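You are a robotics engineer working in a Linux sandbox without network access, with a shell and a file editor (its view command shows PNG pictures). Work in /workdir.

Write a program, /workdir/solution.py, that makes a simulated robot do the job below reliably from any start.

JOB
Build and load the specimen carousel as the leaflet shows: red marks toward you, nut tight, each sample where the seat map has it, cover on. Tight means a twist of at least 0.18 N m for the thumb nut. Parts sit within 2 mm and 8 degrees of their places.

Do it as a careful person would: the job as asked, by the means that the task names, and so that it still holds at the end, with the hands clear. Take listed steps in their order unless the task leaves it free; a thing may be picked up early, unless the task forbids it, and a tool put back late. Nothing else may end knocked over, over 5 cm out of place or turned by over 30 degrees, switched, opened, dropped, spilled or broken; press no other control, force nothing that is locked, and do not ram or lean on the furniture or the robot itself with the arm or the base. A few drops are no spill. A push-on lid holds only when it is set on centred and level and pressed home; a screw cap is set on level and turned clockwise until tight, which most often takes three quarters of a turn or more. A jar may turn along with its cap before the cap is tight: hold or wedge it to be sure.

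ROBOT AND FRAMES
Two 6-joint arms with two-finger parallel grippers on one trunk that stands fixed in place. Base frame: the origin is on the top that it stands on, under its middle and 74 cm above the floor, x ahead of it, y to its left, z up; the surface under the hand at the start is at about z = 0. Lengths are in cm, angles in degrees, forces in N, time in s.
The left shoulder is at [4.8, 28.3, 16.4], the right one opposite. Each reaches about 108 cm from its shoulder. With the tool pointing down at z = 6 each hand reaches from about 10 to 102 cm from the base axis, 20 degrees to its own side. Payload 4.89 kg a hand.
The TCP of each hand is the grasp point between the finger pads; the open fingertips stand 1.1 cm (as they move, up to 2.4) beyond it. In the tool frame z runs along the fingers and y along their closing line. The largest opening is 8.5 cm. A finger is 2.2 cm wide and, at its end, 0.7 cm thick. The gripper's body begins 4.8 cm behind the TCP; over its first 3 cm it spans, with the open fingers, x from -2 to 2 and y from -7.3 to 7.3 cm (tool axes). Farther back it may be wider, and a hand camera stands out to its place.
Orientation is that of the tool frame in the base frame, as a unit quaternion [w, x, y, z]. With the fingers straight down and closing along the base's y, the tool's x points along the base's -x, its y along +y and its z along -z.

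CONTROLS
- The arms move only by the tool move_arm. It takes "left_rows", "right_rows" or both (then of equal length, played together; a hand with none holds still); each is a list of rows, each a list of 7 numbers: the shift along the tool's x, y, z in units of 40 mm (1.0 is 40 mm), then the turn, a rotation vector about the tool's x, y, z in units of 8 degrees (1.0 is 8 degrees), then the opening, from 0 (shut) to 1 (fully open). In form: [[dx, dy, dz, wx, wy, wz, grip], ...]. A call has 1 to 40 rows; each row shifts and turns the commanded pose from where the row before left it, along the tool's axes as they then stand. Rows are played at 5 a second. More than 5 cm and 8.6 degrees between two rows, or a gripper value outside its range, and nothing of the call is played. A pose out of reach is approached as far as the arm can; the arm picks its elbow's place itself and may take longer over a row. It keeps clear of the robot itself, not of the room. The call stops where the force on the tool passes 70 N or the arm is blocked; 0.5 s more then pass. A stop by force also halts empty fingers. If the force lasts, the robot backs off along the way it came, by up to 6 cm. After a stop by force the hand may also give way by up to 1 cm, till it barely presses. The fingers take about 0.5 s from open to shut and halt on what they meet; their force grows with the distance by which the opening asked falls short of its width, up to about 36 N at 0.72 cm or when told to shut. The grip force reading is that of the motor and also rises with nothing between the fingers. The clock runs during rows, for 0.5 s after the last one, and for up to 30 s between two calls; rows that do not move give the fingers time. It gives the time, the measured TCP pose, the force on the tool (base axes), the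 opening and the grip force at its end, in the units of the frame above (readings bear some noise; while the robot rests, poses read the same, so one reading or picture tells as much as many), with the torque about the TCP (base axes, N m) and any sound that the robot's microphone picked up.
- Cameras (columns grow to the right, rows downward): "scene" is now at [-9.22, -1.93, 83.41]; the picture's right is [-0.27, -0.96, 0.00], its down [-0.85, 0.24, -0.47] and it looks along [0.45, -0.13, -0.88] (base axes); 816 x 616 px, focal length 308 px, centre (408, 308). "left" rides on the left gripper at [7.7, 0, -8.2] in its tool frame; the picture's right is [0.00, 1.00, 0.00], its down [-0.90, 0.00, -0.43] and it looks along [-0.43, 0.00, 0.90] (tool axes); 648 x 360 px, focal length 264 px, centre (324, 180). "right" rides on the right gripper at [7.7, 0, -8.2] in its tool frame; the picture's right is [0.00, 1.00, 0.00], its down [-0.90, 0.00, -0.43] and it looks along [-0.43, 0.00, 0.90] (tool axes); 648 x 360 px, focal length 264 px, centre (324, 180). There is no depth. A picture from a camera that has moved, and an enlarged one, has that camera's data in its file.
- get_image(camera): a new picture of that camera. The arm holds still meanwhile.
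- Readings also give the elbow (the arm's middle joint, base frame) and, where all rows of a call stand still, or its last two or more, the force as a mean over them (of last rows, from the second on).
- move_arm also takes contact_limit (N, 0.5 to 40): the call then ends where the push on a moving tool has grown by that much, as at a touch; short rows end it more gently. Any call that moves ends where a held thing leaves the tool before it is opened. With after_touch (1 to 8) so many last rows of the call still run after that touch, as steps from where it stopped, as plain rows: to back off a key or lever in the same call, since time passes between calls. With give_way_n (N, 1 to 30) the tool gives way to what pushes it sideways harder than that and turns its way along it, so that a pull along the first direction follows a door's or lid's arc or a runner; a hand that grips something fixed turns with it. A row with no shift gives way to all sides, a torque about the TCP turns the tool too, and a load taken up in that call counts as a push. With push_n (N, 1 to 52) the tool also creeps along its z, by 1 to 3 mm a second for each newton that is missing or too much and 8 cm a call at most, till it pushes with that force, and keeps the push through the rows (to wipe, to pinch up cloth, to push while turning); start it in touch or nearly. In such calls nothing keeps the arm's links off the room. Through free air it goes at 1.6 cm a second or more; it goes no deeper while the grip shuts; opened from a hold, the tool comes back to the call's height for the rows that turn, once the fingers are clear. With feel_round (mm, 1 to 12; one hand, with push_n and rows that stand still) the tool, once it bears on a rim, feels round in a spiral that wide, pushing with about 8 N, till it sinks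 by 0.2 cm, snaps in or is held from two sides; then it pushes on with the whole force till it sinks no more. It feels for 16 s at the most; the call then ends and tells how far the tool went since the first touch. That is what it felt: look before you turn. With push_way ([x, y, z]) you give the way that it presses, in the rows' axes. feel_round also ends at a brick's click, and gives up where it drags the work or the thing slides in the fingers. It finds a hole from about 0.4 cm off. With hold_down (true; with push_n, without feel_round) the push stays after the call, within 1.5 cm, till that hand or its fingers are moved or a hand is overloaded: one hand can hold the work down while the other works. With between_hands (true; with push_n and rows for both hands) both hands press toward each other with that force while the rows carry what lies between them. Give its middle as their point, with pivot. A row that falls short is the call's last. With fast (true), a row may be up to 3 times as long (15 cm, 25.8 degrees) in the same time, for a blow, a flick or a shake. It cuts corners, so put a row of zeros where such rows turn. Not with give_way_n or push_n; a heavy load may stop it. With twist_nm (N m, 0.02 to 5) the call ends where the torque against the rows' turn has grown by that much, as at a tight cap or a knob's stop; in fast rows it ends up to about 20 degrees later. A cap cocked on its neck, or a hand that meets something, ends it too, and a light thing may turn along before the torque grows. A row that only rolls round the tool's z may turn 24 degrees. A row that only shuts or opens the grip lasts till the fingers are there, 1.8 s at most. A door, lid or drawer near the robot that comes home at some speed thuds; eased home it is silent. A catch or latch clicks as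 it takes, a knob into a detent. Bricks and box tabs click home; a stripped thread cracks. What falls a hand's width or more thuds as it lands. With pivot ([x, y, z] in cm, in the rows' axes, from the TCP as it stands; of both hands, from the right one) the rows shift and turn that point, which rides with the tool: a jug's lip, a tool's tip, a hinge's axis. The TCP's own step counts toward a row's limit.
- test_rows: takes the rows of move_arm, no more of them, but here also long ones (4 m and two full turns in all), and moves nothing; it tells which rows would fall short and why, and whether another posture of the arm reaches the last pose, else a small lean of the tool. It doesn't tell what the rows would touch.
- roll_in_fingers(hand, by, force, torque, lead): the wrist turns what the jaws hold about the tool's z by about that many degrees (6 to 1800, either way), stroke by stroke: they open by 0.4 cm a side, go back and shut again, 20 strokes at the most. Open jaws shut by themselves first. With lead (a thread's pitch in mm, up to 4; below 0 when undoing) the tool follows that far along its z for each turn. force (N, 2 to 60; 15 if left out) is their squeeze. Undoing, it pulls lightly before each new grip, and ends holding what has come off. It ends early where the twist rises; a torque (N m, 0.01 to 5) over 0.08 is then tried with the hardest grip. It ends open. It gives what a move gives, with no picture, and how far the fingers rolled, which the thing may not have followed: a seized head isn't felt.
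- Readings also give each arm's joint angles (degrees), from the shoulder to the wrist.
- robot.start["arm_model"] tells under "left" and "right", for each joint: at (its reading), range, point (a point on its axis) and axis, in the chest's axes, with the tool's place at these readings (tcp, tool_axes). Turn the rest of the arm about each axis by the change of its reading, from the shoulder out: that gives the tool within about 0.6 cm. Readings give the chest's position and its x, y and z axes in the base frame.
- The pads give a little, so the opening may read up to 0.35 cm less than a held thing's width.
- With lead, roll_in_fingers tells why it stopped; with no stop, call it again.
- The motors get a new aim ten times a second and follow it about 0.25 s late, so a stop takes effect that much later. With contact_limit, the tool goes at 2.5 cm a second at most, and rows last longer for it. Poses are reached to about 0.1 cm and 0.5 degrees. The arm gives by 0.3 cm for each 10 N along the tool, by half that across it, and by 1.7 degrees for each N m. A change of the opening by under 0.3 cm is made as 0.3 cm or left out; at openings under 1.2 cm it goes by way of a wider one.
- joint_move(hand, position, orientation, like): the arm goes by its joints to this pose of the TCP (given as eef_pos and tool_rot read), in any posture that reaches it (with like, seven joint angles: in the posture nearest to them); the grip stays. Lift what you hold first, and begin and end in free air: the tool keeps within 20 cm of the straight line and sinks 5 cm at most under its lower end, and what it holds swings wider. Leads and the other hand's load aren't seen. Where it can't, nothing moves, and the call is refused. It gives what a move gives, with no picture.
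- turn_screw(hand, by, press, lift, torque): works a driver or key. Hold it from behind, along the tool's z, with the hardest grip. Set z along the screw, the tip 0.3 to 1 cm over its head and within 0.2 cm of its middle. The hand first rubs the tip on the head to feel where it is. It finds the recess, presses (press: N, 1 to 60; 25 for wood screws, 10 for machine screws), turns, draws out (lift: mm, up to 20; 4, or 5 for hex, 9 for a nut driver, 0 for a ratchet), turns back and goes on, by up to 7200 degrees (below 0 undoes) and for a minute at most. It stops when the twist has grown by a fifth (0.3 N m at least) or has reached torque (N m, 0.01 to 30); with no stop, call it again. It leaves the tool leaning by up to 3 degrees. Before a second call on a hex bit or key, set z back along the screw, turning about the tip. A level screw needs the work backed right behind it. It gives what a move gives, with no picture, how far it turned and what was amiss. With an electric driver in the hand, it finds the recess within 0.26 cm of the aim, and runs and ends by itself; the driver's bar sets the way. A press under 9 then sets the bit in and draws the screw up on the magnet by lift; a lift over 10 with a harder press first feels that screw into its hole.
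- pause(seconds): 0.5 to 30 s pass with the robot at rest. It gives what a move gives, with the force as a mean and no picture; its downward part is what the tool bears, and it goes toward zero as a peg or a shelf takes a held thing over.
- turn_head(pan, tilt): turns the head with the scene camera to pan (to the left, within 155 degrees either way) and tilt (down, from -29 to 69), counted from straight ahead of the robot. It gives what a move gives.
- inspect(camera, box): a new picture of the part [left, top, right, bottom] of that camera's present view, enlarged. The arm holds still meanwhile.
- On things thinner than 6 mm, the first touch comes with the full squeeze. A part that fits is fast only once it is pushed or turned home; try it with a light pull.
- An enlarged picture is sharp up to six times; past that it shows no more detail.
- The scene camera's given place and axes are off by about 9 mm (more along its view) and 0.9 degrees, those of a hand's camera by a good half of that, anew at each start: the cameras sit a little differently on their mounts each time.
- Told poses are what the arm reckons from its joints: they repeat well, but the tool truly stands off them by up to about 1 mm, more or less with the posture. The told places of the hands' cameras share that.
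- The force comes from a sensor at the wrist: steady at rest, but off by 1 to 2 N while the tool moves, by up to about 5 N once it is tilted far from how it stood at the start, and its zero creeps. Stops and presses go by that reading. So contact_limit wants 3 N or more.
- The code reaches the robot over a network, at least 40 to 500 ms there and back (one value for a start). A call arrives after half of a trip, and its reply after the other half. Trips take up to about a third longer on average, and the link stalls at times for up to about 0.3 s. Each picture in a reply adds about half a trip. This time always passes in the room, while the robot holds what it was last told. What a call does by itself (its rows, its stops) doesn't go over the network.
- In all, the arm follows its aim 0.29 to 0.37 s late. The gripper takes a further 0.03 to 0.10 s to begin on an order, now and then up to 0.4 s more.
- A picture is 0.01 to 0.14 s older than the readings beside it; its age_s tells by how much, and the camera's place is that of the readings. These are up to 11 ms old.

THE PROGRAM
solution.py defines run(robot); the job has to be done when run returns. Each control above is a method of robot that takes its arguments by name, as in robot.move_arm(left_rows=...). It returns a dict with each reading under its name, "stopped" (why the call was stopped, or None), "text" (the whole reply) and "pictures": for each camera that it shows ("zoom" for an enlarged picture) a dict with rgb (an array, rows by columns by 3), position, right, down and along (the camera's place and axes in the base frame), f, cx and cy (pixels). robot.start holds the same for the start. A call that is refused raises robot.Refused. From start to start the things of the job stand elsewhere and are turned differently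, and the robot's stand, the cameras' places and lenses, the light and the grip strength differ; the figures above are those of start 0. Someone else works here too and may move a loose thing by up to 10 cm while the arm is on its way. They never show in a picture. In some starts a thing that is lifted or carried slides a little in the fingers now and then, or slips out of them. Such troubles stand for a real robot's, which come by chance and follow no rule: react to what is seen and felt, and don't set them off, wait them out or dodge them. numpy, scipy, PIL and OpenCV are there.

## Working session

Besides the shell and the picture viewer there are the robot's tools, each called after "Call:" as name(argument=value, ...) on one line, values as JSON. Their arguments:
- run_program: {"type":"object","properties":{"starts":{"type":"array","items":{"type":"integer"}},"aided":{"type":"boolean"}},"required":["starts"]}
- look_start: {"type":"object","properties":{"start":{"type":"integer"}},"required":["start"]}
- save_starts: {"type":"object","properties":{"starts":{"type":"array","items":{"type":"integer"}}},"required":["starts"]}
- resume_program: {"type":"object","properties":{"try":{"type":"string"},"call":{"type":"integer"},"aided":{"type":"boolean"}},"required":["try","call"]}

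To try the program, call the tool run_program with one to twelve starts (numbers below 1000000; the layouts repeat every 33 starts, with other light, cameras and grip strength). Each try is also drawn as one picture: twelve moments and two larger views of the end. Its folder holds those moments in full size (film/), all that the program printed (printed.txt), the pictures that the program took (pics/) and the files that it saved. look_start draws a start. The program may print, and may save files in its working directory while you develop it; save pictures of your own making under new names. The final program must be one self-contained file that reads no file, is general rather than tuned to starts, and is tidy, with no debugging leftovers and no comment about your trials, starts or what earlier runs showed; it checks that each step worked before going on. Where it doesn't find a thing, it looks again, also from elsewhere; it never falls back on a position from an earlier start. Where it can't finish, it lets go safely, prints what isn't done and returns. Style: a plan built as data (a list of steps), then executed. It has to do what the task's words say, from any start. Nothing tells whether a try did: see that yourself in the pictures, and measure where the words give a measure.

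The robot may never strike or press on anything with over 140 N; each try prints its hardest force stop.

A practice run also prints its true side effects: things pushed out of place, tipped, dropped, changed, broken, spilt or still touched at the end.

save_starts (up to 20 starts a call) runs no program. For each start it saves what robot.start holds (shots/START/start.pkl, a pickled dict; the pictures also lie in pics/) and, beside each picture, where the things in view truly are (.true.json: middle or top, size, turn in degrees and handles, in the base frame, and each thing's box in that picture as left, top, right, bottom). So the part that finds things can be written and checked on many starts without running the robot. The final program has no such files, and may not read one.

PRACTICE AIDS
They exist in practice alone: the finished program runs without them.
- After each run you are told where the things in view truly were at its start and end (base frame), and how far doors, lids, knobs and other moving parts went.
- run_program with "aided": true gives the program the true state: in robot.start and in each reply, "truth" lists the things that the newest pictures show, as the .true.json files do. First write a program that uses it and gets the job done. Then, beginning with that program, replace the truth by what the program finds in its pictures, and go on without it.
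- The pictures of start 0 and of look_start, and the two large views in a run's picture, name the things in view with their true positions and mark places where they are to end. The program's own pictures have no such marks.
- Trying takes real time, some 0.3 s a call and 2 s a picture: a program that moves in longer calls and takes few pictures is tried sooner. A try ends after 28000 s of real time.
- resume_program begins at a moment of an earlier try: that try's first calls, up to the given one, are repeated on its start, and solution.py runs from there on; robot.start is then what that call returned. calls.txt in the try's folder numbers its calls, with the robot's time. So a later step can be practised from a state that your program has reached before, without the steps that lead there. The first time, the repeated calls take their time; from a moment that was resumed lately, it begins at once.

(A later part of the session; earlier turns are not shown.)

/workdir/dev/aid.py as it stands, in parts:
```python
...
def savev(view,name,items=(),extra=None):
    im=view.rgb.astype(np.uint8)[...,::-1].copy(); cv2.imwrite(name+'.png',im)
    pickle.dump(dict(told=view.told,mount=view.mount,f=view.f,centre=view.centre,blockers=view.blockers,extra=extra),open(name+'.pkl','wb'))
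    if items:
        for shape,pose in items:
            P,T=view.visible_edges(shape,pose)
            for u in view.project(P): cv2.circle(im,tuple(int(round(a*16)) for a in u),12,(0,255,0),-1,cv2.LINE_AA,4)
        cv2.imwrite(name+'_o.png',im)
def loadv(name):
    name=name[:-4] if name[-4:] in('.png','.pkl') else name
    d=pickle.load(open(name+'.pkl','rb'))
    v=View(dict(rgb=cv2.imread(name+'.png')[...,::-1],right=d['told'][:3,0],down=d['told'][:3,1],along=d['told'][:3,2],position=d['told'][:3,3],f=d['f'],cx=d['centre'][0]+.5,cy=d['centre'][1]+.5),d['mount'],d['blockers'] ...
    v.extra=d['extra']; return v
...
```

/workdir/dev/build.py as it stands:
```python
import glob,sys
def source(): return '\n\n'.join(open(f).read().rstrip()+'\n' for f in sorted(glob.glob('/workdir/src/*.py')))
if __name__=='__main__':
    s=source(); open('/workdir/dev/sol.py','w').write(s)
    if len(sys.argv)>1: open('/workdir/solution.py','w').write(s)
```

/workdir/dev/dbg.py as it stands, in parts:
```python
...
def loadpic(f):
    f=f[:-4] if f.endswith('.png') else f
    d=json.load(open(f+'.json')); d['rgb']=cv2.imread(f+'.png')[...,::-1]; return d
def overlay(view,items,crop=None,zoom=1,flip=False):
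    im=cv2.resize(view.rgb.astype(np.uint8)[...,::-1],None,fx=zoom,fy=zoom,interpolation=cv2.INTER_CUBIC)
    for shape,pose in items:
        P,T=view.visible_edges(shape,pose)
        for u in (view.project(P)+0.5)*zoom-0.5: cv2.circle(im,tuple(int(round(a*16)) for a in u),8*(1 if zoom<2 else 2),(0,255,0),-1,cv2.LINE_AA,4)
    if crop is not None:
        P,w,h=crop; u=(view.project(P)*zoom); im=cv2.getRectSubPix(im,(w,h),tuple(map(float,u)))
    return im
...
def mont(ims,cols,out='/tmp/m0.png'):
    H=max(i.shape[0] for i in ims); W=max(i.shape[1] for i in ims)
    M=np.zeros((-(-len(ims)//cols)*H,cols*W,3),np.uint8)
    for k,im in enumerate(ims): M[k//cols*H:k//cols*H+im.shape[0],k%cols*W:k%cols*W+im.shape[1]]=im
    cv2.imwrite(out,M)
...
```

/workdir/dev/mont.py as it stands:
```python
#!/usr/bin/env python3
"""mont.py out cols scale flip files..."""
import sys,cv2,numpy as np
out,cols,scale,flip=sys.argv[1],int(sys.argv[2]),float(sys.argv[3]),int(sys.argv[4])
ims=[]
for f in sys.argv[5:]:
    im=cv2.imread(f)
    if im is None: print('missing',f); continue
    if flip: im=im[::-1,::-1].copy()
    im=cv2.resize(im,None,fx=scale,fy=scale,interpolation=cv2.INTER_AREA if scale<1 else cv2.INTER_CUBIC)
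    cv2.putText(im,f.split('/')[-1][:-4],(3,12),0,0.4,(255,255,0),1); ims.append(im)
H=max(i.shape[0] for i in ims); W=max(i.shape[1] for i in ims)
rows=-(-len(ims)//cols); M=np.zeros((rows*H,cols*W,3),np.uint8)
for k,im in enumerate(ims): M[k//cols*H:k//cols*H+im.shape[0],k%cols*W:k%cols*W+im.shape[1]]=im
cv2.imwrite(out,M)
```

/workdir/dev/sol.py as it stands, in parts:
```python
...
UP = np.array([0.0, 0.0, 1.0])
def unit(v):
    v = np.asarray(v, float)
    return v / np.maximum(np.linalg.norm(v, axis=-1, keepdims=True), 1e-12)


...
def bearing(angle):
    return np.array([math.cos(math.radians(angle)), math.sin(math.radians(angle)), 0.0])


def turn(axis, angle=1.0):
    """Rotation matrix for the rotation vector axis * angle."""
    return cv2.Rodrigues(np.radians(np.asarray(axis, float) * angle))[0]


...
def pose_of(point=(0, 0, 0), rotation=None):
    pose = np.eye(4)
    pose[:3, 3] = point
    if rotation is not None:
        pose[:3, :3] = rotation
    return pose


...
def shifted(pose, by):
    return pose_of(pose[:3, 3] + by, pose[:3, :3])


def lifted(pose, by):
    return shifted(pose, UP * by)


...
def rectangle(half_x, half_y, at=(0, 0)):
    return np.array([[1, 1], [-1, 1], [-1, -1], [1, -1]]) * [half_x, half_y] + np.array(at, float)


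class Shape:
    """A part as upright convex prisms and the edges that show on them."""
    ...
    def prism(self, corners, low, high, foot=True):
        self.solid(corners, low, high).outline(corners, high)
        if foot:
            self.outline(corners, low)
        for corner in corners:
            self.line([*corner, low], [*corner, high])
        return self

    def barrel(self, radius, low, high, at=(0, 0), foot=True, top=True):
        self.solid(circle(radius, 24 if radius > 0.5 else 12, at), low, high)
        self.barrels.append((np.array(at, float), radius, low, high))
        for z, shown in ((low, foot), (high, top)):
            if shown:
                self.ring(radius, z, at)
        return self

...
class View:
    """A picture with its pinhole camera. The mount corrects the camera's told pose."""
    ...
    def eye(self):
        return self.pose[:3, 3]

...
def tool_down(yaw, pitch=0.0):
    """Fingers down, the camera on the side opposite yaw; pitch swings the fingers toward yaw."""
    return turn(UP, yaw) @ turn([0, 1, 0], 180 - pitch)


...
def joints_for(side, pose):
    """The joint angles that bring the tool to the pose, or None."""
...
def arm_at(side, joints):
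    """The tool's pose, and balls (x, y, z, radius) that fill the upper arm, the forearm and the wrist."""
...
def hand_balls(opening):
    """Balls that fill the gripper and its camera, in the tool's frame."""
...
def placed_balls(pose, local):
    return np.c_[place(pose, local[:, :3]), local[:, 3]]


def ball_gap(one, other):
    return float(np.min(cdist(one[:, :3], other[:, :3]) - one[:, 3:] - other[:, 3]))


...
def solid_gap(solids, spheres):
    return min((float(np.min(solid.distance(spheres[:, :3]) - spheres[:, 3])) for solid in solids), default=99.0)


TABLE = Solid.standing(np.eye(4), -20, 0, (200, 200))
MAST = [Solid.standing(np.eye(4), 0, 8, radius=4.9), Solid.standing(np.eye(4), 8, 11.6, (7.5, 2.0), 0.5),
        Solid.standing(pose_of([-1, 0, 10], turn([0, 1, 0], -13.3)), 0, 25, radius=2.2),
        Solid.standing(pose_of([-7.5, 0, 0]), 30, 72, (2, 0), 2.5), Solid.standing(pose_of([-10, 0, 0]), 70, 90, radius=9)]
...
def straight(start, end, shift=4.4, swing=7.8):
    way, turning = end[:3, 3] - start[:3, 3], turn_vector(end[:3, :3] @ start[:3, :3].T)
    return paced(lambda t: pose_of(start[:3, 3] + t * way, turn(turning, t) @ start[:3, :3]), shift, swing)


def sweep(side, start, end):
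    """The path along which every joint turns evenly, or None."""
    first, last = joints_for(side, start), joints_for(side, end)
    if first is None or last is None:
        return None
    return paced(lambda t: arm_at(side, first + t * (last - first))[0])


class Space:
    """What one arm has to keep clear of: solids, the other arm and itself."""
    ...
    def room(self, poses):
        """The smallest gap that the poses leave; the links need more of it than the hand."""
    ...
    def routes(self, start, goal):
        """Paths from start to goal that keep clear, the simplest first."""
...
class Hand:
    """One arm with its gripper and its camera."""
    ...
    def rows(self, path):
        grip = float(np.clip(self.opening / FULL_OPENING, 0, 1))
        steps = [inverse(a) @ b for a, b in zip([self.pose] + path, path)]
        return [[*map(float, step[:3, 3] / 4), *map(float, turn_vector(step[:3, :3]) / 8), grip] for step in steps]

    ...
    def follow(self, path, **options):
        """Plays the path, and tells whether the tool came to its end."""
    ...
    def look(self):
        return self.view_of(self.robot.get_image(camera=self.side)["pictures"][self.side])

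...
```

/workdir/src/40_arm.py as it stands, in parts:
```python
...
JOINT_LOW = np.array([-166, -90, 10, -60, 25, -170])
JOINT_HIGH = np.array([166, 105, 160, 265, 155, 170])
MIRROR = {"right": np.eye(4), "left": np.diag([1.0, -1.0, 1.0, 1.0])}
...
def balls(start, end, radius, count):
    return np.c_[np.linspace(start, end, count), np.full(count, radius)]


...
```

```bash
cd /workdir/runs/011_start0; cut -c1-170 printed.txt | head -100; python3 ../../dev/mont.py /tmp/m0.png 3 0.8 1 {shuttle,sleeve,turret,thumb}_{pick,hold2,target}_o.png
```

```text
travel 24 True None 3
   shuttle_pick fix [ 30.985 -23.914   0.001] yaw 174.2 tilt 0.0 ag 0.69 intool [ 0.036 -0.09   8.47 ]
   shuttle_pick zfree [ 31.004 -23.917   0.057] yaw 174.3 tilt 0.0 ag 0.75 intool [ 0.056 -0.09   8.414]
   shuttle_pick free [ 31.008 -23.916   0.059] yaw 174.3 tilt 0.1 ag 0.75 intool [ 0.059 -0.091  8.412]
   down [ 30.96 -23.92   2.34] F [ 0.3 -0.1 -0.2] T [0.02 0.05 0.02] w 6.85 None
   shut [ 30.94 -23.92   2.33] F [-0.8  0.   2.3] T [-0.06  0.05  0.  ] w 5.4 None
   up [ 30.95 -23.98   4.28] F [-0.4 -0.3 -3.4] T [ 0.04 -0.04  0.  ] w 5.4 None
   shuttle_hold fix [ 30.973 -23.973   1.951] yaw 174.3 tilt 0.2 ag 0.69 intool [ 0.026 -0.019  2.329]
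   shuttle_hold zfree [ 30.987 -23.975   1.972] yaw 174.3 tilt 0.2 ag 0.70 intool [ 0.04  -0.018  2.308]
   shuttle_hold free [ 31.006 -23.98    1.99 ] yaw 174.3 tilt 0.2 ag 0.73 intool [ 0.06  -0.015  2.29 ]
travel 24 True None 15
   shuttle_hold2 fix [30.456 -4.394  5.571] yaw -0.3 tilt 0.1 ag 0.85 intool [ 0.03  -0.018  2.329]
   shuttle_hold2 zfree [30.439 -4.394  5.599] yaw -0.3 tilt 0.1 ag 0.88 intool [ 0.046 -0.018  2.301]
   shuttle_hold2 free [30.452 -4.391  5.587] yaw -0.3 tilt 0.1 ag 0.87 intool [ 0.034 -0.015  2.313]
   shuttle_target fix [25.415 -4.509  0.   ] yaw 0.3 tilt 0.0 ag 0.64 intool [ 5.059 -0.187  7.909]
   shuttle_target zfree [25.415 -4.508  0.009] yaw 0.3 tilt 0.0 ag 0.64 intool [ 5.059 -0.186  7.9  ]
   shuttle_target free [25.412 -4.506  0.012] yaw 0.3 tilt 0.3 ag 0.67 intool [ 5.062 -0.184  7.898]
   over [25.5  -4.59  7.  ] F [ 0.2 -0.4 -2.5] T [0.06 0.05 0.  ] w 5.4 None
   miss [ 0.051 -0.081  1.171]
   in [25.51 -4.5   6.62] F [ 0.2 -0.1 -3. ] T [0.02 0.03 0.  ] w 5.4 stopped in row 4 (right hand): the force on the tool changed by as much as was asked; the commanded 
   miss [0.061 0.009 0.791]
   open [25.5  -4.49  6.62] F [0.2 0.  0.3] T [0.   0.04 0.  ] w 6.49 None
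   shuttle_done fix [25.497 -4.512  3.501] yaw -0.1 tilt 0.0 ag 0.75 intool [-0.029 -0.042  6.149]
   shuttle_done zfree [25.465 -4.513  3.576] yaw -0.0 tilt 0.0 ag 0.89 intool [ 0.003 -0.042  6.074]
   shuttle_done free [25.459 -4.514  3.58 ] yaw -0.0 tilt 0.1 ag 0.90 intool [ 0.009 -0.043  6.069]
travel 9 True None 26
   sleeve_pick fix [ 23.484 -14.824   0.   ] yaw -64.0 tilt 0.0 ag 0.92 intool [ 0.046 -0.001  6.67 ]
   sleeve_pick zfree [ 23.456 -14.823   0.053] yaw -64.0 tilt 0.0 ag 0.93 intool [0.074 0.001 6.617]
   sleeve_pick free [ 23.443 -14.822   0.068] yaw -64.0 tilt 0.3 ag 0.93 intool [0.087 0.001 6.602]
   down [ 23.44 -14.85   2.7 ] F [-0.4  0.   0.8] T [ 0.01 -0.05  0.02] w 3.57 None
   shut [ 23.44 -14.85   2.7 ] F [-0.3  0.2  0.9] T [-0.02 -0.04  0.02] w 2.16 None
   up [ 23.41 -14.86   4.69] F [ 0.5  0.2 -1.2] T [-0.02  0.07 -0.01] w 2.16 None
   sleeve_hold fix [ 23.475 -14.877   1.991] yaw -64.0 tilt 0.1 ag 0.93 intool [-0.071 -0.012  2.699]
   sleeve_hold zfree [ 23.432 -14.875   2.047] yaw -64.0 tilt 0.1 ag 0.97 intool [-0.027 -0.009  2.643]
   sleeve_hold free [ 23.42  -14.881   2.059] yaw -64.0 tilt 0.4 ag 0.97 intool [-0.016 -0.015  2.631]
travel 10 True None 33
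   sleeve_hold2 fix [25.451 -4.447 10.161] yaw -64.0 tilt 0.0 ag 0.93 intool [-0.071 -0.012  2.699]
   sleeve_hold2 zfree [25.406 -4.445 10.22 ] yaw -64.0 tilt 0.0 ag 0.97 intool [-0.026 -0.01   2.64 ]
   sleeve_hold2 free [25.393 -4.452 10.232] yaw -64.0 tilt 0.4 ag 0.97 intool [-0.013 -0.016  2.628]
   sleeve_target fix [25.483 -4.501  3.501] yaw -0.1 tilt 0.0 ag 0.70 intool [-0.104 -0.052  9.359]
   sleeve_target zfree [25.462 -4.5    3.57 ] yaw -0.1 tilt 0.0 ag 0.76 intool [-0.083 -0.051  9.29 ]
   sleeve_target free [25.47  -4.5    3.566] yaw -0.1 tilt 0.2 ag 0.76 intool [-0.09  -0.051  9.294]
   over [25.4  -4.47 11.93] F [-0.5 -0.1 -0.1] T [ 0.01 -0.07  0.  ] w 2.16 None
   miss [-0.013  0.013  4.33 ]
   in [25.41 -4.45  7.57] F [0.  0.2 0.2] T [-0.03 -0.02  0.02] w 2.16 stopped in row 17 (right hand): the force on the tool changed by as much as was asked; the commande
   miss [-0.003  0.033 -0.03 ]
   open [25.41 -4.45  7.56] F [-0.3 -0.1  0.3] T [ 0.01 -0.04  0.02] w 3.15 None
   sleeve_done fix [25.472 -4.47   4.901] yaw -64.1 tilt 0.0 ag 0.74 intool [-0.082  0.022  5.719]
   sleeve_done zfree [25.409 -4.467  5.027] yaw -64.1 tilt 0.0 ag 0.79 intool [-0.019  0.024  5.593]
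   sleeve_done free [25.432 -4.473  5.005] yaw -64.1 tilt 0.5 ag 0.79 intool [-0.042  0.019  5.615]
travel 15 True None 47
   turret_pick fix [ 27.212 -39.832  -0.   ] yaw 78.8 tilt 0.0 ag 0.59 intool [-0.096 -0.13   7.23 ]
   turret_pick zfree [ 27.212 -39.832  -0.003] yaw 78.8 tilt 0.0 ag 0.59 intool [-0.096 -0.13   7.233]
   turret_pick free [ 27.208 -39.833   0.003] yaw 78.8 tilt 0.4 ag 0.59 intool [-0.092 -0.13   7.227]
   down [ 27.08 -39.77   6.4 ] F [ 0.6 -0.4  0.5] T [0.06 0.08 0.02] w 3.84 None
   shut [ 27.08 -39.77   6.4 ] F [ 0.3 -0.5  0.8] T [0.07 0.04 0.02] w 0.0 None
   up [ 27.07 -39.74   8.38] F [ 0.1  0.1 -0.1] T [-0.02  0.01 -0.02] w 0.0 None
   turret_hold fix [ 27.157 -39.832   1.98 ] yaw 78.4 tilt 0.0 ag 0.19 intool [-0.026 -0.123  6.4  ]
   turret_hold zfree [ 27.158 -39.846   1.954] yaw 78.4 tilt 0.0 ag 0.19 intool [-0.022 -0.137  6.426]
   turret_hold free [ 27.167 -39.846   1.963] yaw 78.5 tilt 1.0 ag 0.20 intool [-0.031 -0.14   6.417]
travel 17 True None 56
   turret_hold2 fix [ 28.965 -10.553  10.25 ] yaw 0.1 tilt 0.1 ag 0.07 intool [-0.02 -0.13  6.4 ]
   turret_hold2 zfree [ 28.965 -10.552  10.257] yaw 0.0 tilt 0.1 ag 0.07 intool [-0.019 -0.13   6.393]
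   turret_hold2 free [ 28.97  -10.544  10.241] yaw 0.2 tilt 0.4 ag 0.06 intool [-0.015 -0.12   6.409]
   turret_target fix [25.475 -4.484  3.501] yaw -0.2 tilt 0.0 ag 0.85 intool [ 7.022 -0.095 13.105]
   turret_target zfree [25.474 -4.485  3.62 ] yaw -0.2 tilt 0.0 ag 0.95 intool [ 7.021 -0.096 12.987]
   turret_target free [25.473 -4.486  3.619] yaw -0.2 tilt 0.0 ag 0.95 intool [ 7.021 -0.098 12.987]
   over [25.52 -4.39 15.71] F [0.  0.2 0.4] T [-0.03  0.    0.  ] w 0.0 None
   miss [-0.023  0.021  3.208]
   in [25.56 -4.38 12.18] F [-0.2  0.   0.8] T [ 0.01 -0.03  0.  ] w 0.0 None
   miss [-0.07   0.008 -0.32 ]
   open [25.56 -4.38 12.17] F [-0.4  0.2  0.8] T [-0.03 -0.06  0.  ] w 3.4 None
   turret_done fix [25.469 -4.474  6.101] yaw 0.2 tilt 0.0 ag 0.12 intool [-0.034 -0.051  9.079]
   turret_done zfree [25.47  -4.478  6.042] yaw 0.5 tilt 0.0 ag 0.13 intool [-0.037 -0.051  9.138]
   turret_done free [25.466 -4.476  6.05 ] yaw 0.5 tilt 0.1 ag 0.13 intool [-0.033 -0.053  9.13 ]
travel 9 True None 67
   thumb_pick fix [ 41.058 -18.074   0.   ] yaw 137.0 tilt 0.0 ag 0.90 intool [ 0.089 -0.045  6.749]
   thumb_pick zfree [ 41.029 -18.073   0.057] yaw 137.0 tilt 0.0 ag 0.92 intool [ 0.118 -0.043  6.693]
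   thumb_pick free [ 41.021 -18.072   0.064] yaw 137.0 tilt 0.2 ag 0.92 intool [ 0.126 -0.042  6.685]
   down [ 41.01 -18.08   2.59] F [0.6 0.5 0.8] T [-0.06  0.07  0.01] w 4.07 None
   shut [ 41.01 -18.09   2.6 ] F [0.3 0.2 0.4] T [-0.04  0.03  0.  ] w 2.56 None
   up [ 41.   -18.09   4.66] F [ 0.   0.  -0.8] T [-0.01  0.01 -0.01] w 2.56 None
   thumb_hold fix [ 41.049 -18.117   2.061] yaw 137.0 tilt 0.0 ag 0.86 intool [-0.044 -0.011  2.599]
   thumb_hold zfree [ 41.024 -18.115   2.095] yaw 137.0 tilt 0.0 ag 0.89 intool [-0.019 -0.01   2.565]
   thumb_hold free [ 41.04  -18.117   2.083] yaw 137.0 tilt 0.3 ag 0.89 intool [-0.035 -0.011  2.577]
travel 12 True None 75
   thumb_hold2 fix [25.45  -4.476 10.111] yaw 137.0 tilt 0.0 ag 0.87 intool [-0.045 -0.01   2.599]
   thumb_hold2 zfree [25.421 -4.473 10.152] yaw 137.0 tilt 0.0 ag 0.90 intool [-0.016 -0.008  2.558]
   thumb_hold2 free [25.432 -4.474 10.142] yaw 137.0 tilt 0.2 ag 0.90 intool [-0.027 -0.008  2.568]
   thumb_target fix [25.474 -4.508  6.101] yaw 0.4 tilt 0.0 ag 0.18 intool [-0.061 -0.018  6.609]
   thumb_target zfree [25.474 -4.511  6.095] yaw 0.4 tilt 0.0 ag 0.18 intool [-0.061 -0.021  6.616]
   thumb_target free [25.462 -4.503  6.07 ] yaw 0.4 tilt 0.9 ag 0.18 intool [-0.048 -0.013  6.641]
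   over [25.42 -4.45 11.81] F [0.  0.4 0.1] T [-0.06  0.01  0.01] w 2.56 None
   miss [-0.004  0.032  1.11 ]
   in [25.37 -4.48 11.47] F [0.  0.  0.7] T [ 0.   -0.01  0.02] w 2.48 stopped in row 4 (right hand): the force on the tool changed by as much as was asked; the commanded
   miss [-0.054 -0.003  0.77 ]
time_s: 76.8
left_eef_pos: [50.43, 24.56, 33.97]
left_tool_rot: [0.0, 0.001, 1.0, -0.001]
left_wrist_force: [-0.3, 0.2, -0.3]
```

View /tmp/m0.png

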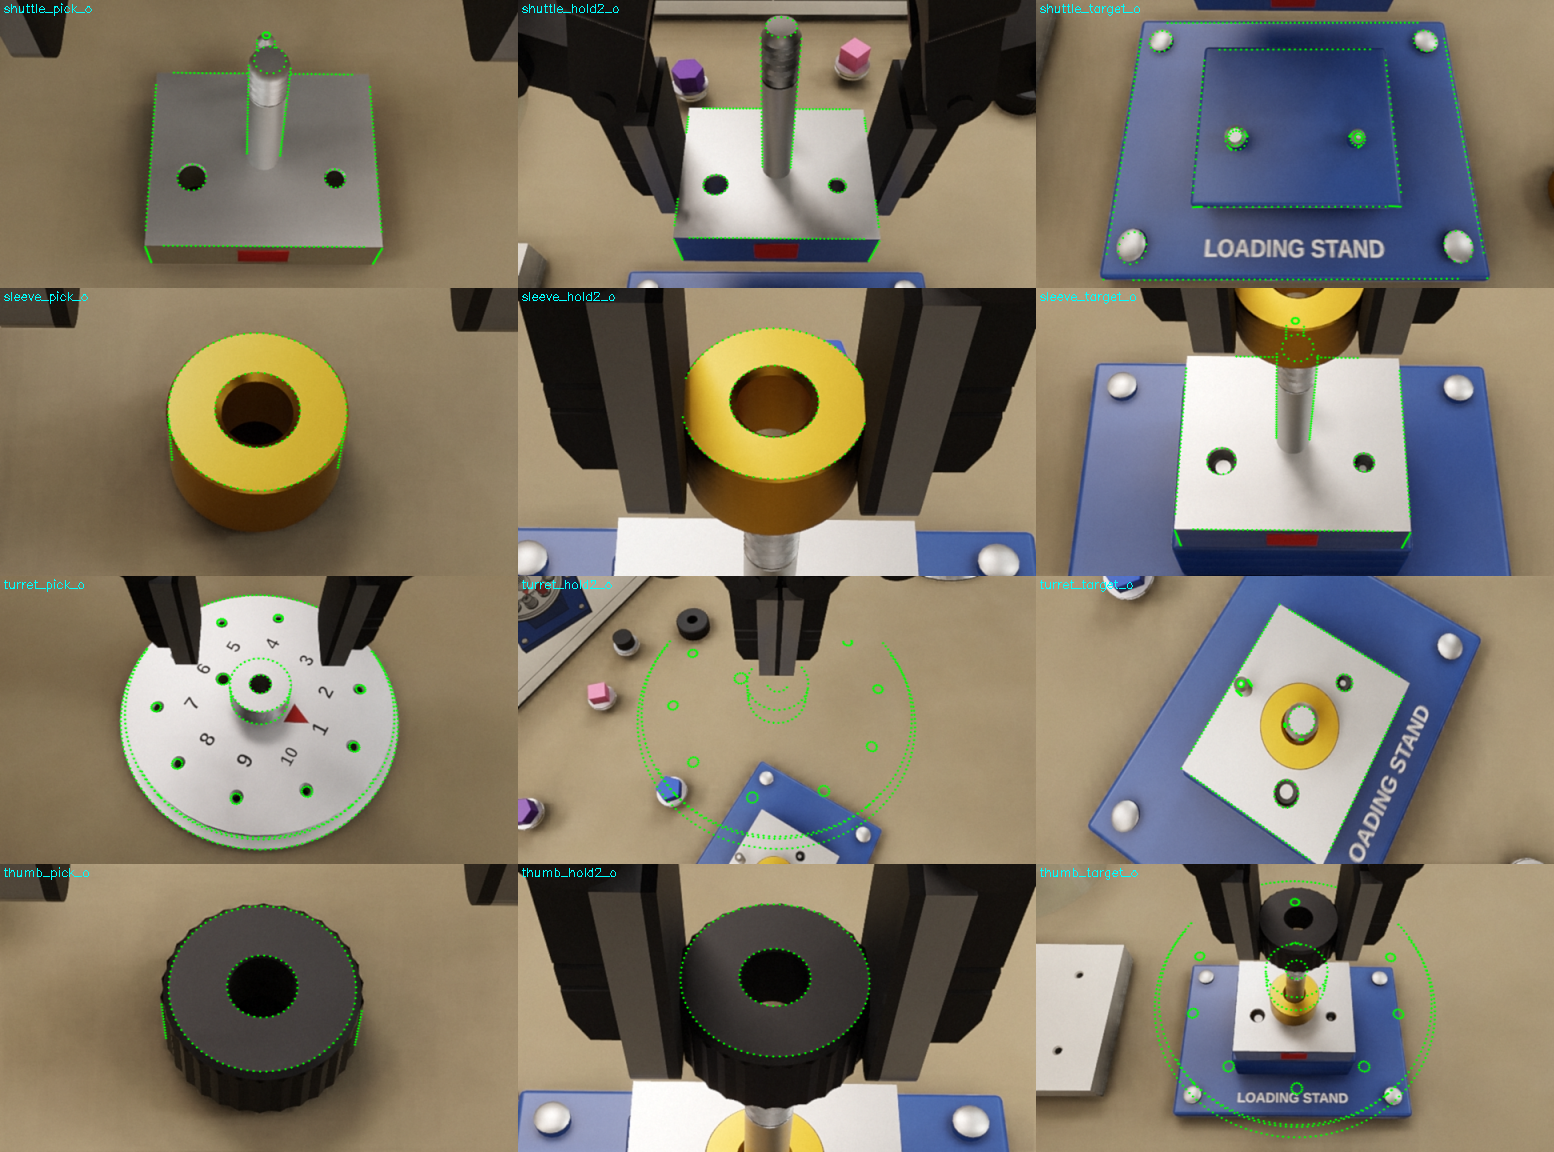

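```bash
cd /workdir; cat > solution.py <<'E'
import sys; sys.path.insert(0,'/workdir/dev')
from aid import *
def run(robot):
    h=Hand(robot,'right'); sp=Space('right',3.8,[TABLE,*MAST])
    g=pose_of([27.2,-39.8,14],tool_down(19)); h.opening=3.8
    print(h.follow(next(sp.routes(h.pose,g))))
    for yaw,x,y in [(19,27.2,-39.8),(-60,27.2,-39.8),(-130,27.2,-39.8),(90,27.2,-39.8),(19,29,-39.8),(19,31,-39.8),(19,33,-39.8)]:
        a=pose_of([x,y,14],tool_down(yaw)); p=straight(h.pose,a,4.4,20); n=len(p); p+=[lifted(a,-z) for z in range(1,13)]
        r=robot.test_rows(right_rows=h.rows(p)); print(yaw,x,n,r['text'][:900])
        print([ (round(q[2,3]),np.round(joints_for('right',q)[1:4]).tolist(),round(sp.room([q]),1)) for q in p[n::3] if joints_for('right',q) is not None])
E
```

```text
(no output)
```

Call:
run_program(starts=[0])

```text
start 0: the program ran to its end; ended at 4 s after 8 calls; force stops 0; side effects: none; picture: runs/012_start0/film.png
truly, at the start (base frame, cm): stage shuttle middle [30.9, -24.0, 2.8], turned 84.0 degrees; height sleeve middle [23.5, -14.8, 0.6], turned -154.0 degrees; stub turret middle [27.2, -39.8, 1.0], turned -11.0 degrees; beam current cup middle [18.6, 30.8, 1.0], turned 172.0 degrees; garnet sample middle [9.1, 8.6, 1.0], turned 59.0 degrees; alumina sample middle [16.6, -4.1, 1.0], turned 29.0 degrees; malachite sample middle [9.1, 24.8, 1.0], turned 47.0 degrees; sulphur sample middle [15.6, 18.6, 1.0], turned 151.0 degrees; graphite sample middle [44.1, -13.4, 1.0], turned -17.0 degrees; rhodonite sample middle [42.5, -8.8, 1.0], turned -91.0 degrees; azurite sample middle [33.9, -5.8, 1.0], turned -110.0 degrees; carnelian sample middle [37.0, 29.2, 1.0], turned -49.0 degrees; fluorite sample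 middle [40.9, 0.0, 1.0], turned 97.0 degrees; dust cover middle [39.6, 15.2, 2.7], turned -87.0 degrees; thumb nut middle [41.1, -18.0, 0.6], turned 47.0 degrees; seat map middle [57.4, 24.4, 12.8], turned -93.0 degrees
truly, at the end (base frame, cm): stage shuttle middle [30.9, -24.0, 2.8], turned 84.0 degrees; height sleeve middle [23.5, -14.8, 0.6], turned -154.0 degrees; stub turret middle [27.2, -39.8, 1.0], turned -11.0 degrees; beam current cup middle [18.6, 30.8, 1.0], turned 172.0 degrees; garnet sample middle [9.1, 8.6, 1.0], turned 59.0 degrees; alumina sample middle [16.6, -4.1, 1.0], turned 29.0 degrees; malachite sample middle [9.1, 24.8, 1.0], turned 47.0 degrees; sulphur sample middle [15.6, 18.6, 1.0], turned 151.0 degrees; graphite sample middle [44.1, -13.4, 1.0], turned -17.0 degrees; rhodonite sample middle [42.5, -8.8, 1.0], turned -91.0 degrees; azurite sample middle [33.9, -5.8, 1.0], turned -110.0 degrees; carnelian sample middle [37.0, 29.2, 1.0], turned -49.0 degrees; fluorite sample middle [40.9, 0.0, 1.0], turned 97.0 degrees; dust cover middle [39.6, 15.2, 2.7], turned -87.0 degrees; thumb nut middle [41.1, -18.0, 0.6], turned 47.0 degrees; seat map middle [57.4, 24.4, 12.8], turned -93.0 degrees
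True
19 27.2 2 right hand would fall short: row 10, 11, 12, 13, 14 (row 10: the arm would meet the robot's body; short by 0.4 cm and 0.0 degrees; no clear posture reaches the last pose from here; it does with the tool turned by [-14.0, -5.0, 0.0] degrees about the base axes)
[(13, [-49.0, 149.0, 101.0], 3.0), (10, [-47.0, 154.0, 107.0], 2.5), (7, [-43.0, 158.0, 114.0], 2.0)]
-60 27.2 5 right hand would fall short: row 10, 11, 12, 13, 14, 15, 16, 17 (row 10: the arm would meet the robot's body; short by 1.2 cm and 0.0 degrees; no clear posture reaches the last pose from here; it does with the tool turned by [-8.0, 13.0, 0.0] degrees about the base axes)
[(13, [-49.0, 149.0, 101.0], 1.7), (10, [-47.0, 154.0, 107.0], 0.4), (7, [-43.0, 158.0, 114.0], -0.1)]
-130 27.2 9 right hand would fall short: row 17, 18, 19, 20, 21 (row 17: the arm would meet the robot's body; short by 0.4 cm and 0.0 degrees; no clear posture reaches the last pose from here; it does with the tool turned by [10.0, 12.0, 0.0] degrees about the base axes)
[(13, [-49.0, 149.0, 101.0], 2.7), (10, [-47.0, 154.0, 107.0], 2.2), (7, [-43.0, 158.0, 114.0], 2.4)]
90 27.2 5 right hand would fall short: row 13, 14, 15, 16, 17 (row 13: the arm would meet the robot's body; short by 0.4 cm and 0.0 degrees; no clear posture reaches the last pose from here; it does with the tool turned by [-11.0, -11.0, 0.0] degrees about the base axes)
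[(13, [-49.0, 149.0, 101.0], 3.0), (10, [-47.0, 154.0, 107.0], 2.9), (7, [-43.0, 158.0, 114.0], 3.1)]
19 29 2 right hand would fall short: row 12, 13, 14 (row 12: the arm would meet the robot's body; short by 0.9 cm and 0.0 degrees; no clear posture reaches the last pose from here; it does with the tool turned by [-14.0, -5.0, 0.0] degrees about the base axes)
[(13, [-43.0, 148.0, 105.0], 5.3), (10, [-40.0, 152.0, 112.0], 4.3), (7, [-36.0, 156.0, 120.0], 3.9), (4, [-30.0, 160.0, 129.0], 1.5)]
19 31 2 right hand would fall short: row 14 (row 14: the arm would meet the robot's body; short by 0.8 cm and 0.0 degrees; no clear posture reaches the last pose from here; it does with the tool turned by [-13.0, 7.0, 0.0] degrees about the base axes)
[(13, [-37.0, 147.0, 109.0], 7.2), (10, [-34.0, 151.0, 116.0], 6.4), (7, [-30.0, 154.0, 124.0], 4.7), (4, [-24.0, 157.0, 134.0], 1.7)]
19 33 3 every row is in reach
[(13, [-32.0, 145.0, 113.0], 9.1), (10, [-29.0, 149.0, 120.0], 7.7), (7, [-24.0, 152.0, 128.0], 4.7), (4, [-18.0, 155.0, 137.0], 1.7)]
```

```bash
cd /workdir; cat runs/012_start0/printed.txt | cut -c1-700
```

```text
True
19 27.2 2 right hand would fall short: row 10, 11, 12, 13, 14 (row 10: the arm would meet the robot's body; short by 0.4 cm and 0.0 degrees; no clear posture reaches the last pose from here; it does with the tool turned by [-14.0, -5.0, 0.0] degrees about the base axes)
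[(13, [-49.0, 149.0, 101.0], 3.0), (10, [-47.0, 154.0, 107.0], 2.5), (7, [-43.0, 158.0, 114.0], 2.0)]
-60 27.2 5 right hand would fall short: row 10, 11, 12, 13, 14, 15, 16, 17 (row 10: the arm would meet the robot's body; short by 1.2 cm and 0.0 degrees; no clear posture reaches the last pose from here; it does with the tool turned by [-8.0, 13.0, 0.0] degrees about the base axes)
[(13, [-49.0, 149.0, 101.0], 1.7), (10, [-47.0, 154.0, 107.0], 0.4), (7, [-43.0, 158.0, 114.0], -0.1)]
-130 27.2 9 right hand would fall short: row 17, 18, 19, 20, 21 (row 17: the arm would meet the robot's body; short by 0.4 cm and 0.0 degrees; no clear posture reaches the last pose from here; it does with the tool turned by [10.0, 12.0, 0.0] degrees about the base axes)
[(13, [-49.0, 149.0, 101.0], 2.7), (10, [-47.0, 154.0, 107.0], 2.2), (7, [-43.0, 158.0, 114.0], 2.4)]
90 27.2 5 right hand would fall short: row 13, 14, 15, 16, 17 (row 13: the arm would meet the robot's body; short by 0.4 cm and 0.0 degrees; no clear posture reaches the last pose from here; it does with the tool turned by [-11.0, -11.0, 0.0] degrees about the base axes)
[(13, [-49.0, 149.0, 101.0], 3.0), (10, [-47.0, 154.0, 107.0], 2.9), (7, [-43.0, 158.0, 114.0], 3.1)]
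19 29 2 right hand would fall short: row 12, 13, 14 (row 12: the arm would meet the robot's body; short by 0.9 cm and 0.0 degrees; no clear posture reaches the last pose from here; it does with the tool turned by [-14.0, -5.0, 0.0] degrees about the base axes)
[(13, [-43.0, 148.0, 105.0], 5.3), (10, [-40.0, 152.0, 112.0], 4.3), (7, [-36.0, 156.0, 120.0], 3.9), (4, [-30.0, 160.0, 129.0], 1.5)]
19 31 2 right hand would fall short: row 14 (row 14: the arm would meet the robot's body; short by 0.8 cm and 0.0 degrees; no clear posture reaches the last pose from here; it does with the tool turned by [-13.0, 7.0, 0.0] degrees about the base axes)
[(13, [-37.0, 147.0, 109.0], 7.2), (10, [-34.0, 151.0, 116.0], 6.4), (7, [-30.0, 154.0, 124.0], 4.7), (4, [-24.0, 157.0, 134.0], 1.7)]
19 33 3 every row is in reach
[(13, [-32.0, 145.0, 113.0], 9.1), (10, [-29.0, 149.0, 120.0], 7.7), (7, [-24.0, 152.0, 128.0], 4.7), (4, [-18.0, 155.0, 137.0], 1.7)]
```

```bash
cd /workdir; cat > solution.py <<'E'
import sys; sys.path.insert(0,'/workdir/dev')
from aid import *
import re
def run(robot):
    h=Hand(robot,'right'); L=Hand(robot,'left'); sp=Space('right',3,[TABLE,*MAST],L.balls())
    L.follow(next(Space('left',8.5,[TABLE,*MAST],h.balls()).routes(L.pose,pose_of([48,50,38],tool_down(0)))))
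    sp=Space('right',3,[TABLE,*MAST],L.balls())
    g=pose_of([30,-14,34],tool_down(0)); h.opening=3
    print(h.follow(next(sp.routes(h.pose,g))))
    for nm,yaw,pitch in(('a',180,30),('b',130,30)):
        h.follow(next(sp.routes(h.pose,pose_of([28,-12,30],tool_down(yaw,pitch))))); savev(h.look(),nm)
    h.follow(next(sp.routes(h.pose,g)))
    rng=np.random.default_rng(int(robot.start['right_eef_pos'][0])); out=[]
    while len(out)<220:
        if len(out)%2: p=[rng.uniform(0,14),rng.uniform(-14,14),3]
        else: p=[rng.uniform(0,35),rng.uniform(-45,-10),3]
        a=pose_of(p,turn(bearing(rng.uniform(0,360)),rng.choice([0,rng.uniform(0,45)]))@tool_down(rng.uniform(-180,180)))
        off=unit(np.r_[p[0]+8,p[1]*.5,0]) if len(out)%2 else unit(np.r_[p[0]-6,p[1]+42,0])
        b=shifted(a,off*12+UP*rng.uniform(0,10))
        if sp.room([b])<2: continue
        s=sweep('right',h.pose,b)[::-1][::3][::-1]; path=s+straight(b,a,.7)
        if len(path)>40: continue
        r=robot.test_rows(right_rows=h.rows(path)); t=r['text']
        m=re.search(r'\(row (\d+): ([^;]*)',t)
        out.append((path,len(s),int(m.group(1))-1 if m else None,m.group(2) if m else ''))
    pickle.dump((out,L.balls()),open('tests.pkl','wb'))
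E
sed -i 's/JOINT_HIGH = np.array(\[166, 105, 160,/JOINT_HIGH = np.array([166, 105, 157.5,/' src/40_arm.py; python3 dev/build.py
```

```text
(no output)
```

Call:
run_program(starts=[0,9])

```text
start 0: the program ran to its end; ended at 32 s after 227 calls; force stops 0; side effects: none; picture: runs/013_start0/film.png
truly, at the start (base frame, cm): stage shuttle middle [30.9, -24.0, 2.8], turned 84.0 degrees; height sleeve middle [23.5, -14.8, 0.6], turned -154.0 degrees; stub turret middle [27.2, -39.8, 1.0], turned -11.0 degrees; beam current cup middle [18.6, 30.8, 1.0], turned 172.0 degrees; garnet sample middle [9.1, 8.6, 1.0], turned 59.0 degrees; alumina sample middle [16.6, -4.1, 1.0], turned 29.0 degrees; malachite sample middle [9.1, 24.8, 1.0], turned 47.0 degrees; sulphur sample middle [15.6, 18.6, 1.0], turned 151.0 degrees; graphite sample middle [44.1, -13.4, 1.0], turned -17.0 degrees; rhodonite sample middle [42.5, -8.8, 1.0], turned -91.0 degrees; azurite sample middle [33.9, -5.8, 1.0], turned -110.0 degrees; carnelian sample middle [37.0, 29.2, 1.0], turned -49.0 degrees; fluorite sample middle [40.9, 0.0, 1.0], turned 97.0 degrees; dust cover middle [39.6, 15.2, 2.7], turned -87.0 degrees; thumb nut middle [41.1, -18.0, 0.6], turned 47.0 degrees; seat map middle [57.4, 24.4, 12.8], turned -93.0 degrees
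truly, at the end (base frame, cm): stage shuttle middle [30.9, -24.0, 2.8], turned 84.0 degrees; height sleeve middle [23.5, -14.8, 0.6], turned -154.0 degrees; stub turret middle [27.2, -39.8, 1.0], turned -11.0 degrees; garnet sample middle [9.1, 8.6, 1.0], turned 59.0 degrees; alumina sample middle [16.6, -4.1, 1.0], turned 29.0 degrees; malachite sample middle [9.1, 24.8, 1.0], turned 47.0 degrees; sulphur sample middle [15.6, 18.6, 1.0], turned 151.0 degrees; graphite sample middle [44.1, -13.4, 1.0], turned -17.0 degrees; rhodonite sample middle [42.5, -8.8, 1.0], turned -91.0 degrees; azurite sample middle [33.9, -5.8, 1.0], turned -110.0 degrees; carnelian sample middle [37.0, 29.2, 1.0], turned -49.0 degrees; fluorite sample middle [40.9, 0.0, 1.0], turned 97.0 degrees; dust cover middle [39.6, 15.2, 2.7], turned -87.0 degrees; thumb nut middle [41.1, -18.0, 0.6], turned 47.0 degrees; leaflet middle [57.4, -14.5, 13.3], turned -90.0 degrees; seat map middle [57.4, 24.4, 12.8], turned -93.0 degrees
True

start 9: the program ran to its end; ended at 93 s after 227 calls; force stops 0; side effects: none; picture: runs/013_start9/film.png
truly, at the start (base frame, cm): stage shuttle middle [29.3, -17.8, 2.8], turned 43.0 degrees; height sleeve middle [41.5, -23.8, 0.6], turned 162.0 degrees; stub turret middle [27.3, -37.8, 1.0], turned 98.0 degrees; beam current cup middle [23.0, 4.7, 1.0], turned -78.0 degrees; garnet sample middle [27.6, 40.0, 1.0], turned -110.0 degrees; alumina sample middle [38.8, -9.4, 1.0], turned 45.0 degrees; malachite sample middle [6.9, 3.4, 1.0], turned 149.0 degrees; sulphur sample middle [35.2, 31.3, 1.0], turned -121.0 degrees; graphite sample middle [12.3, -3.9, 1.0], turned -89.0 degrees; rhodonite sample middle [31.4, -10.5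, 1.0], turned -56.0 degrees; azurite sample middle [34.7, -3.7, 1.0], turned 45.0 degrees; carnelian sample middle [11.7, 21.6, 1.0], turned 165.0 degrees; fluorite sample middle [33.4, 23.3, 1.0], turned 129.0 degrees; dust cover middle [39.5, 12.3, 2.7], turned -85.0 degrees; thumb nut middle [24.7, -27.7, 0.6], turned -95.0 degrees; seat map middle [57.0, 25.6, 12.8], turned -89.0 degrees
truly, at the end (base frame, cm): stage shuttle middle [29.3, -17.8, 2.8], turned 43.0 degrees; height sleeve middle [41.5, -23.8, 0.6], turned 162.0 degrees; stub turret middle [27.3, -37.8, 1.0], turned 98.0 degrees; beam current cup middle [23.0, 4.7, 1.0], turned -78.0 degrees; garnet sample middle [27.6, 40.0, 1.0], turned -110.0 degrees; alumina sample middle [38.8, -9.4, 1.0], turned 45.0 degrees; malachite sample middle [6.9, 3.4, 1.0], turned 149.0 degrees; sulphur sample middle [35.2, 31.3, 1.0], turned -121.0 degrees; graphite sample middle [12.3, -3.9, 1.0], turned -89.0 degrees; rhodonite sample middle [31.4, -10.5, 1.0], turned -56.0 degrees; azurite sample middle [34.7, -3.7, 1.0], turned 45.0 degrees; carnelian sample middle [11.7, 21.6, 1.0], turned 165.0 degrees; fluorite sample middle [33.4, 23.3, 1.0], turned 129.0 degrees; dust cover middle [39.5, 12.3, 2.7], turned -85.0 degrees; thumb nut middle [24.7, -27.7, 0.6], turned -95.0 degrees; leaflet middle [57.4, -14.5, 13.3], turned -90.0 degrees
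True
```

```bash
cd /workdir; python3 dev/mont.py /tmp/m0.png 2 1 1 runs/013_start0/[ab].png runs/013_start9/[ab].png; cat > dev/t5.py <<'E'
from dbg import *
from collections import Counter
def parts(p):
    j=joints_for('right',p)
    if j is None: return None
    _,u,f,w=arm_at('right',j); hb=placed_balls(p,hand_balls(3))
    allb=np.vstack([u[8:],f,w,hb])
    d=dict(up_hand=ball_gap(u,hb),up_wr=ball_gap(u,w[4:]),fo_hand=ball_gap(f,hb))
    for i,m in enumerate(MAST[:4]): d['m%dh'%i]=solid_gap([m],hb); d['m%da'%i]=solid_gap([m],np.vstack([u[8:],f,w]))
    return d
for s in (0,9):
    out,Lb=pickle.load(open(f'/workdir/runs/013_start{s}/tests.pkl','rb'))
    print(s,Counter(o[3] for o in out))
    okmin={}; fails=[]
    for path,n,f,why in out:
        for p in path[n:(f if f is not None else None)]:
            d=parts(p)
            if d:
                for k,v in d.items(): okmin.setdefault(k,[]).append(v)
        if f is not None:
            d=parts(path[f])
            if d: k=min(d,key=d.get); fails.append((k,round(d[k],1),f<n,np.round(path[f][:3,3]).tolist(),why[-12:]))
    print({k:np.percentile(v,[0,.3,1]).round(1).tolist() for k,v in okmin.items()})
    for k in sorted(set(f[0] for f in fails)): print(k,sorted(float(f[1]) for f in fails if f[0]==k))
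    print([f for f in fails if f[1]>1.5])
E
python3 dev/t5.py
```

```text
0 Counter({'': 144, "the arm would meet the robot's body": 70, 'joint 6 at its end (1 is at the shoulder)': 4, 'the arm would meet the other arm': 2})
{'up_hand': [0.4, 2.1, 3.4], 'up_wr': [3.7, 4.0, 4.2], 'fo_hand': [5.2, 5.4, 5.7], 'm0h': [-1.7, -0.8, 0.0], 'm0a': [2.5, 4.7, 5.7], 'm1h': [-3.9, -3.0, -2.5], 'm1a': [0.2, 1.2, 1.7], 'm2h': [-0.7, -0.2, 0.8], 'm2a': [-0.2, 1.3, 2.7], 'm3h': [9.0, 10.1, 11.0], 'm3a': [0.1, 2.0, 3.0]}
m0h [0.3, 0.3]
m1h [-4.0, -3.8, -3.4, -3.2, -3.0, -2.9, -2.8, -2.5, -2.5, -2.4, -2.2, -1.8, -1.7, -1.7, -1.2, 6.1, 10.5]
m2h [-0.9, -0.4, -0.4]
m3a [-0.7]
up_hand [0.6, 0.7, 0.9, 1.3, 1.4, 1.5, 1.7, 2.0, 2.2]
[('up_hand', 1.7, False, [1.0, -22.0, 9.0], "robot's body"), ('m1h', 6.1, False, [13.0, 8.0, 5.0], 'he other arm'), ('m1h', 10.5, False, [18.0, 15.0, 7.0], 'he other arm'), ('up_hand', 2.2, False, [-2.0, -21.0, 5.0], "robot's body"), ('up_hand', 2.0, False, [26.0, -38.0, 9.0], "robot's body")]
9 Counter({'': 117, "the arm would meet the robot's body": 98, 'joint 6 at its end (1 is at the shoulder)': 5})
{'up_hand': [-0.0, 2.8, 4.2], 'up_wr': [3.6, 3.9, 4.2], 'fo_hand': [3.6, 4.6, 5.9], 'm0h': [-1.6, -1.0, -0.4], 'm0a': [3.5, 5.4, 6.0], 'm1h': [-3.6, -3.0, -2.5], 'm1a': [0.8, 1.7, 2.1], 'm2h': [-0.4, 0.4, 1.2], 'm2a': [-0.0, 0.7, 1.9], 'm3h': [7.6, 8.7, 10.4], 'm3a': [0.0, 1.1, 2.4]}
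m0h [-2.2, -1.7, -1.5, -1.1, -1.0]
m1h [-3.6, -3.5, -3.5, -3.4, -3.2, -3.2, -3.1, -3.1, -2.9, -2.7, -2.6, -2.6, -2.0, -2.0, -1.5, -1.5, -1.4, -1.4, -1.3, -1.3, -1.1, -0.8, -0.7]
m2a [-0.4, -0.4]
m2h [-1.1, -0.7, -0.7]
up_hand [-0.7, 1.5, 1.6, 2.1]
[('up_hand', 1.6, False, [17.0, -32.0, 11.0], "robot's body"), ('up_hand', 2.1, False, [24.0, -34.0, 9.0], "robot's body")]
```

View /tmp/m0.png

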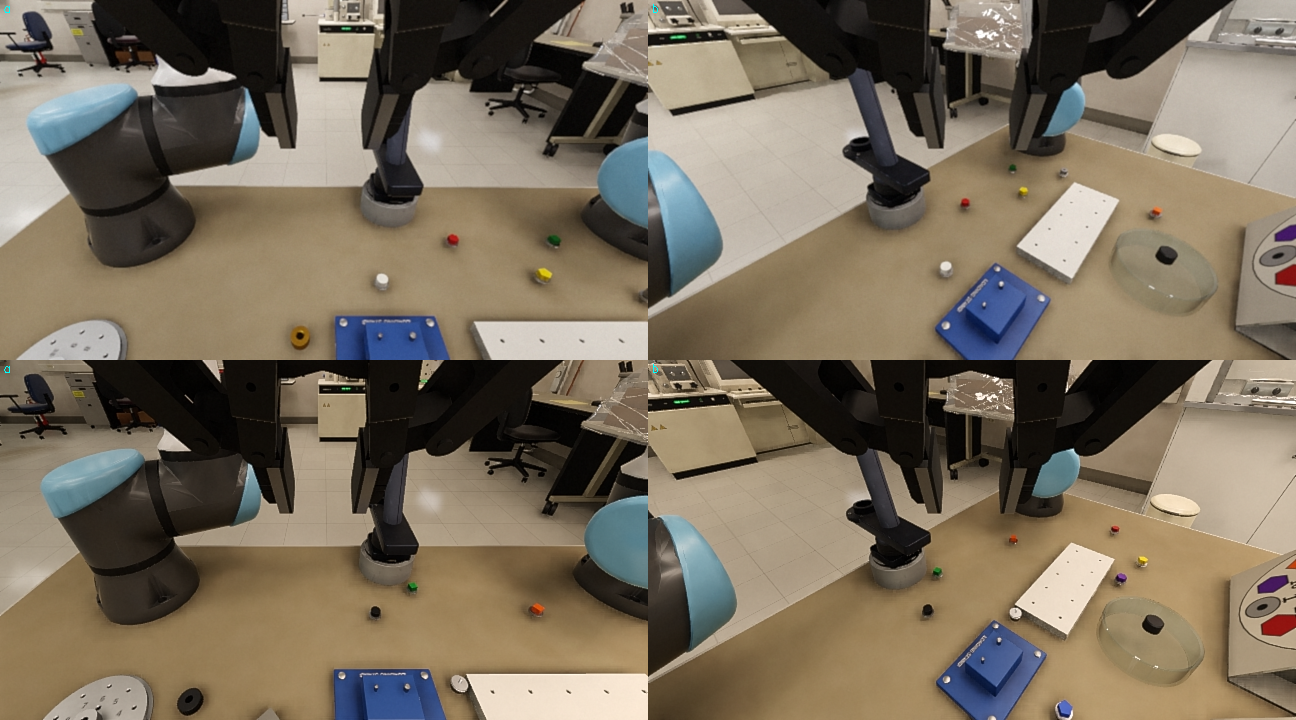

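```bash
cd /workdir; cat > dev/t6.py <<'E'
from dbg import *
from aid import loadv
mounts=pickle.load(open('dev/dims.pkl','rb'))[1]
V=[View(loadpic('runs/009_start0/'+n),mounts['right']) for n in 'bcdef']+[loadv('runs/013_start0/b')]
V[-1].mount=mounts['right']
a=list(map(float,sys.argv[1:]))
sh=Shape(.4).barrel(a[0],0,a[1]).prism(rectangle((a[2]-a[3])/2,a[4],((a[2]+a[3])/2,0)),a[5],a[6])
ims=[]
for v in V:
    v.rgb=255*(v.rgb/255)**.6
    ims.append(overlay(v,[(sh,np.eye(4))],([0,0,7],500,440),4))
mont(ims,3)
E
python3 dev/t6.py 4.6 3.6 5.5 -8 2.4 8 9.5
```

```text
(no output)
```

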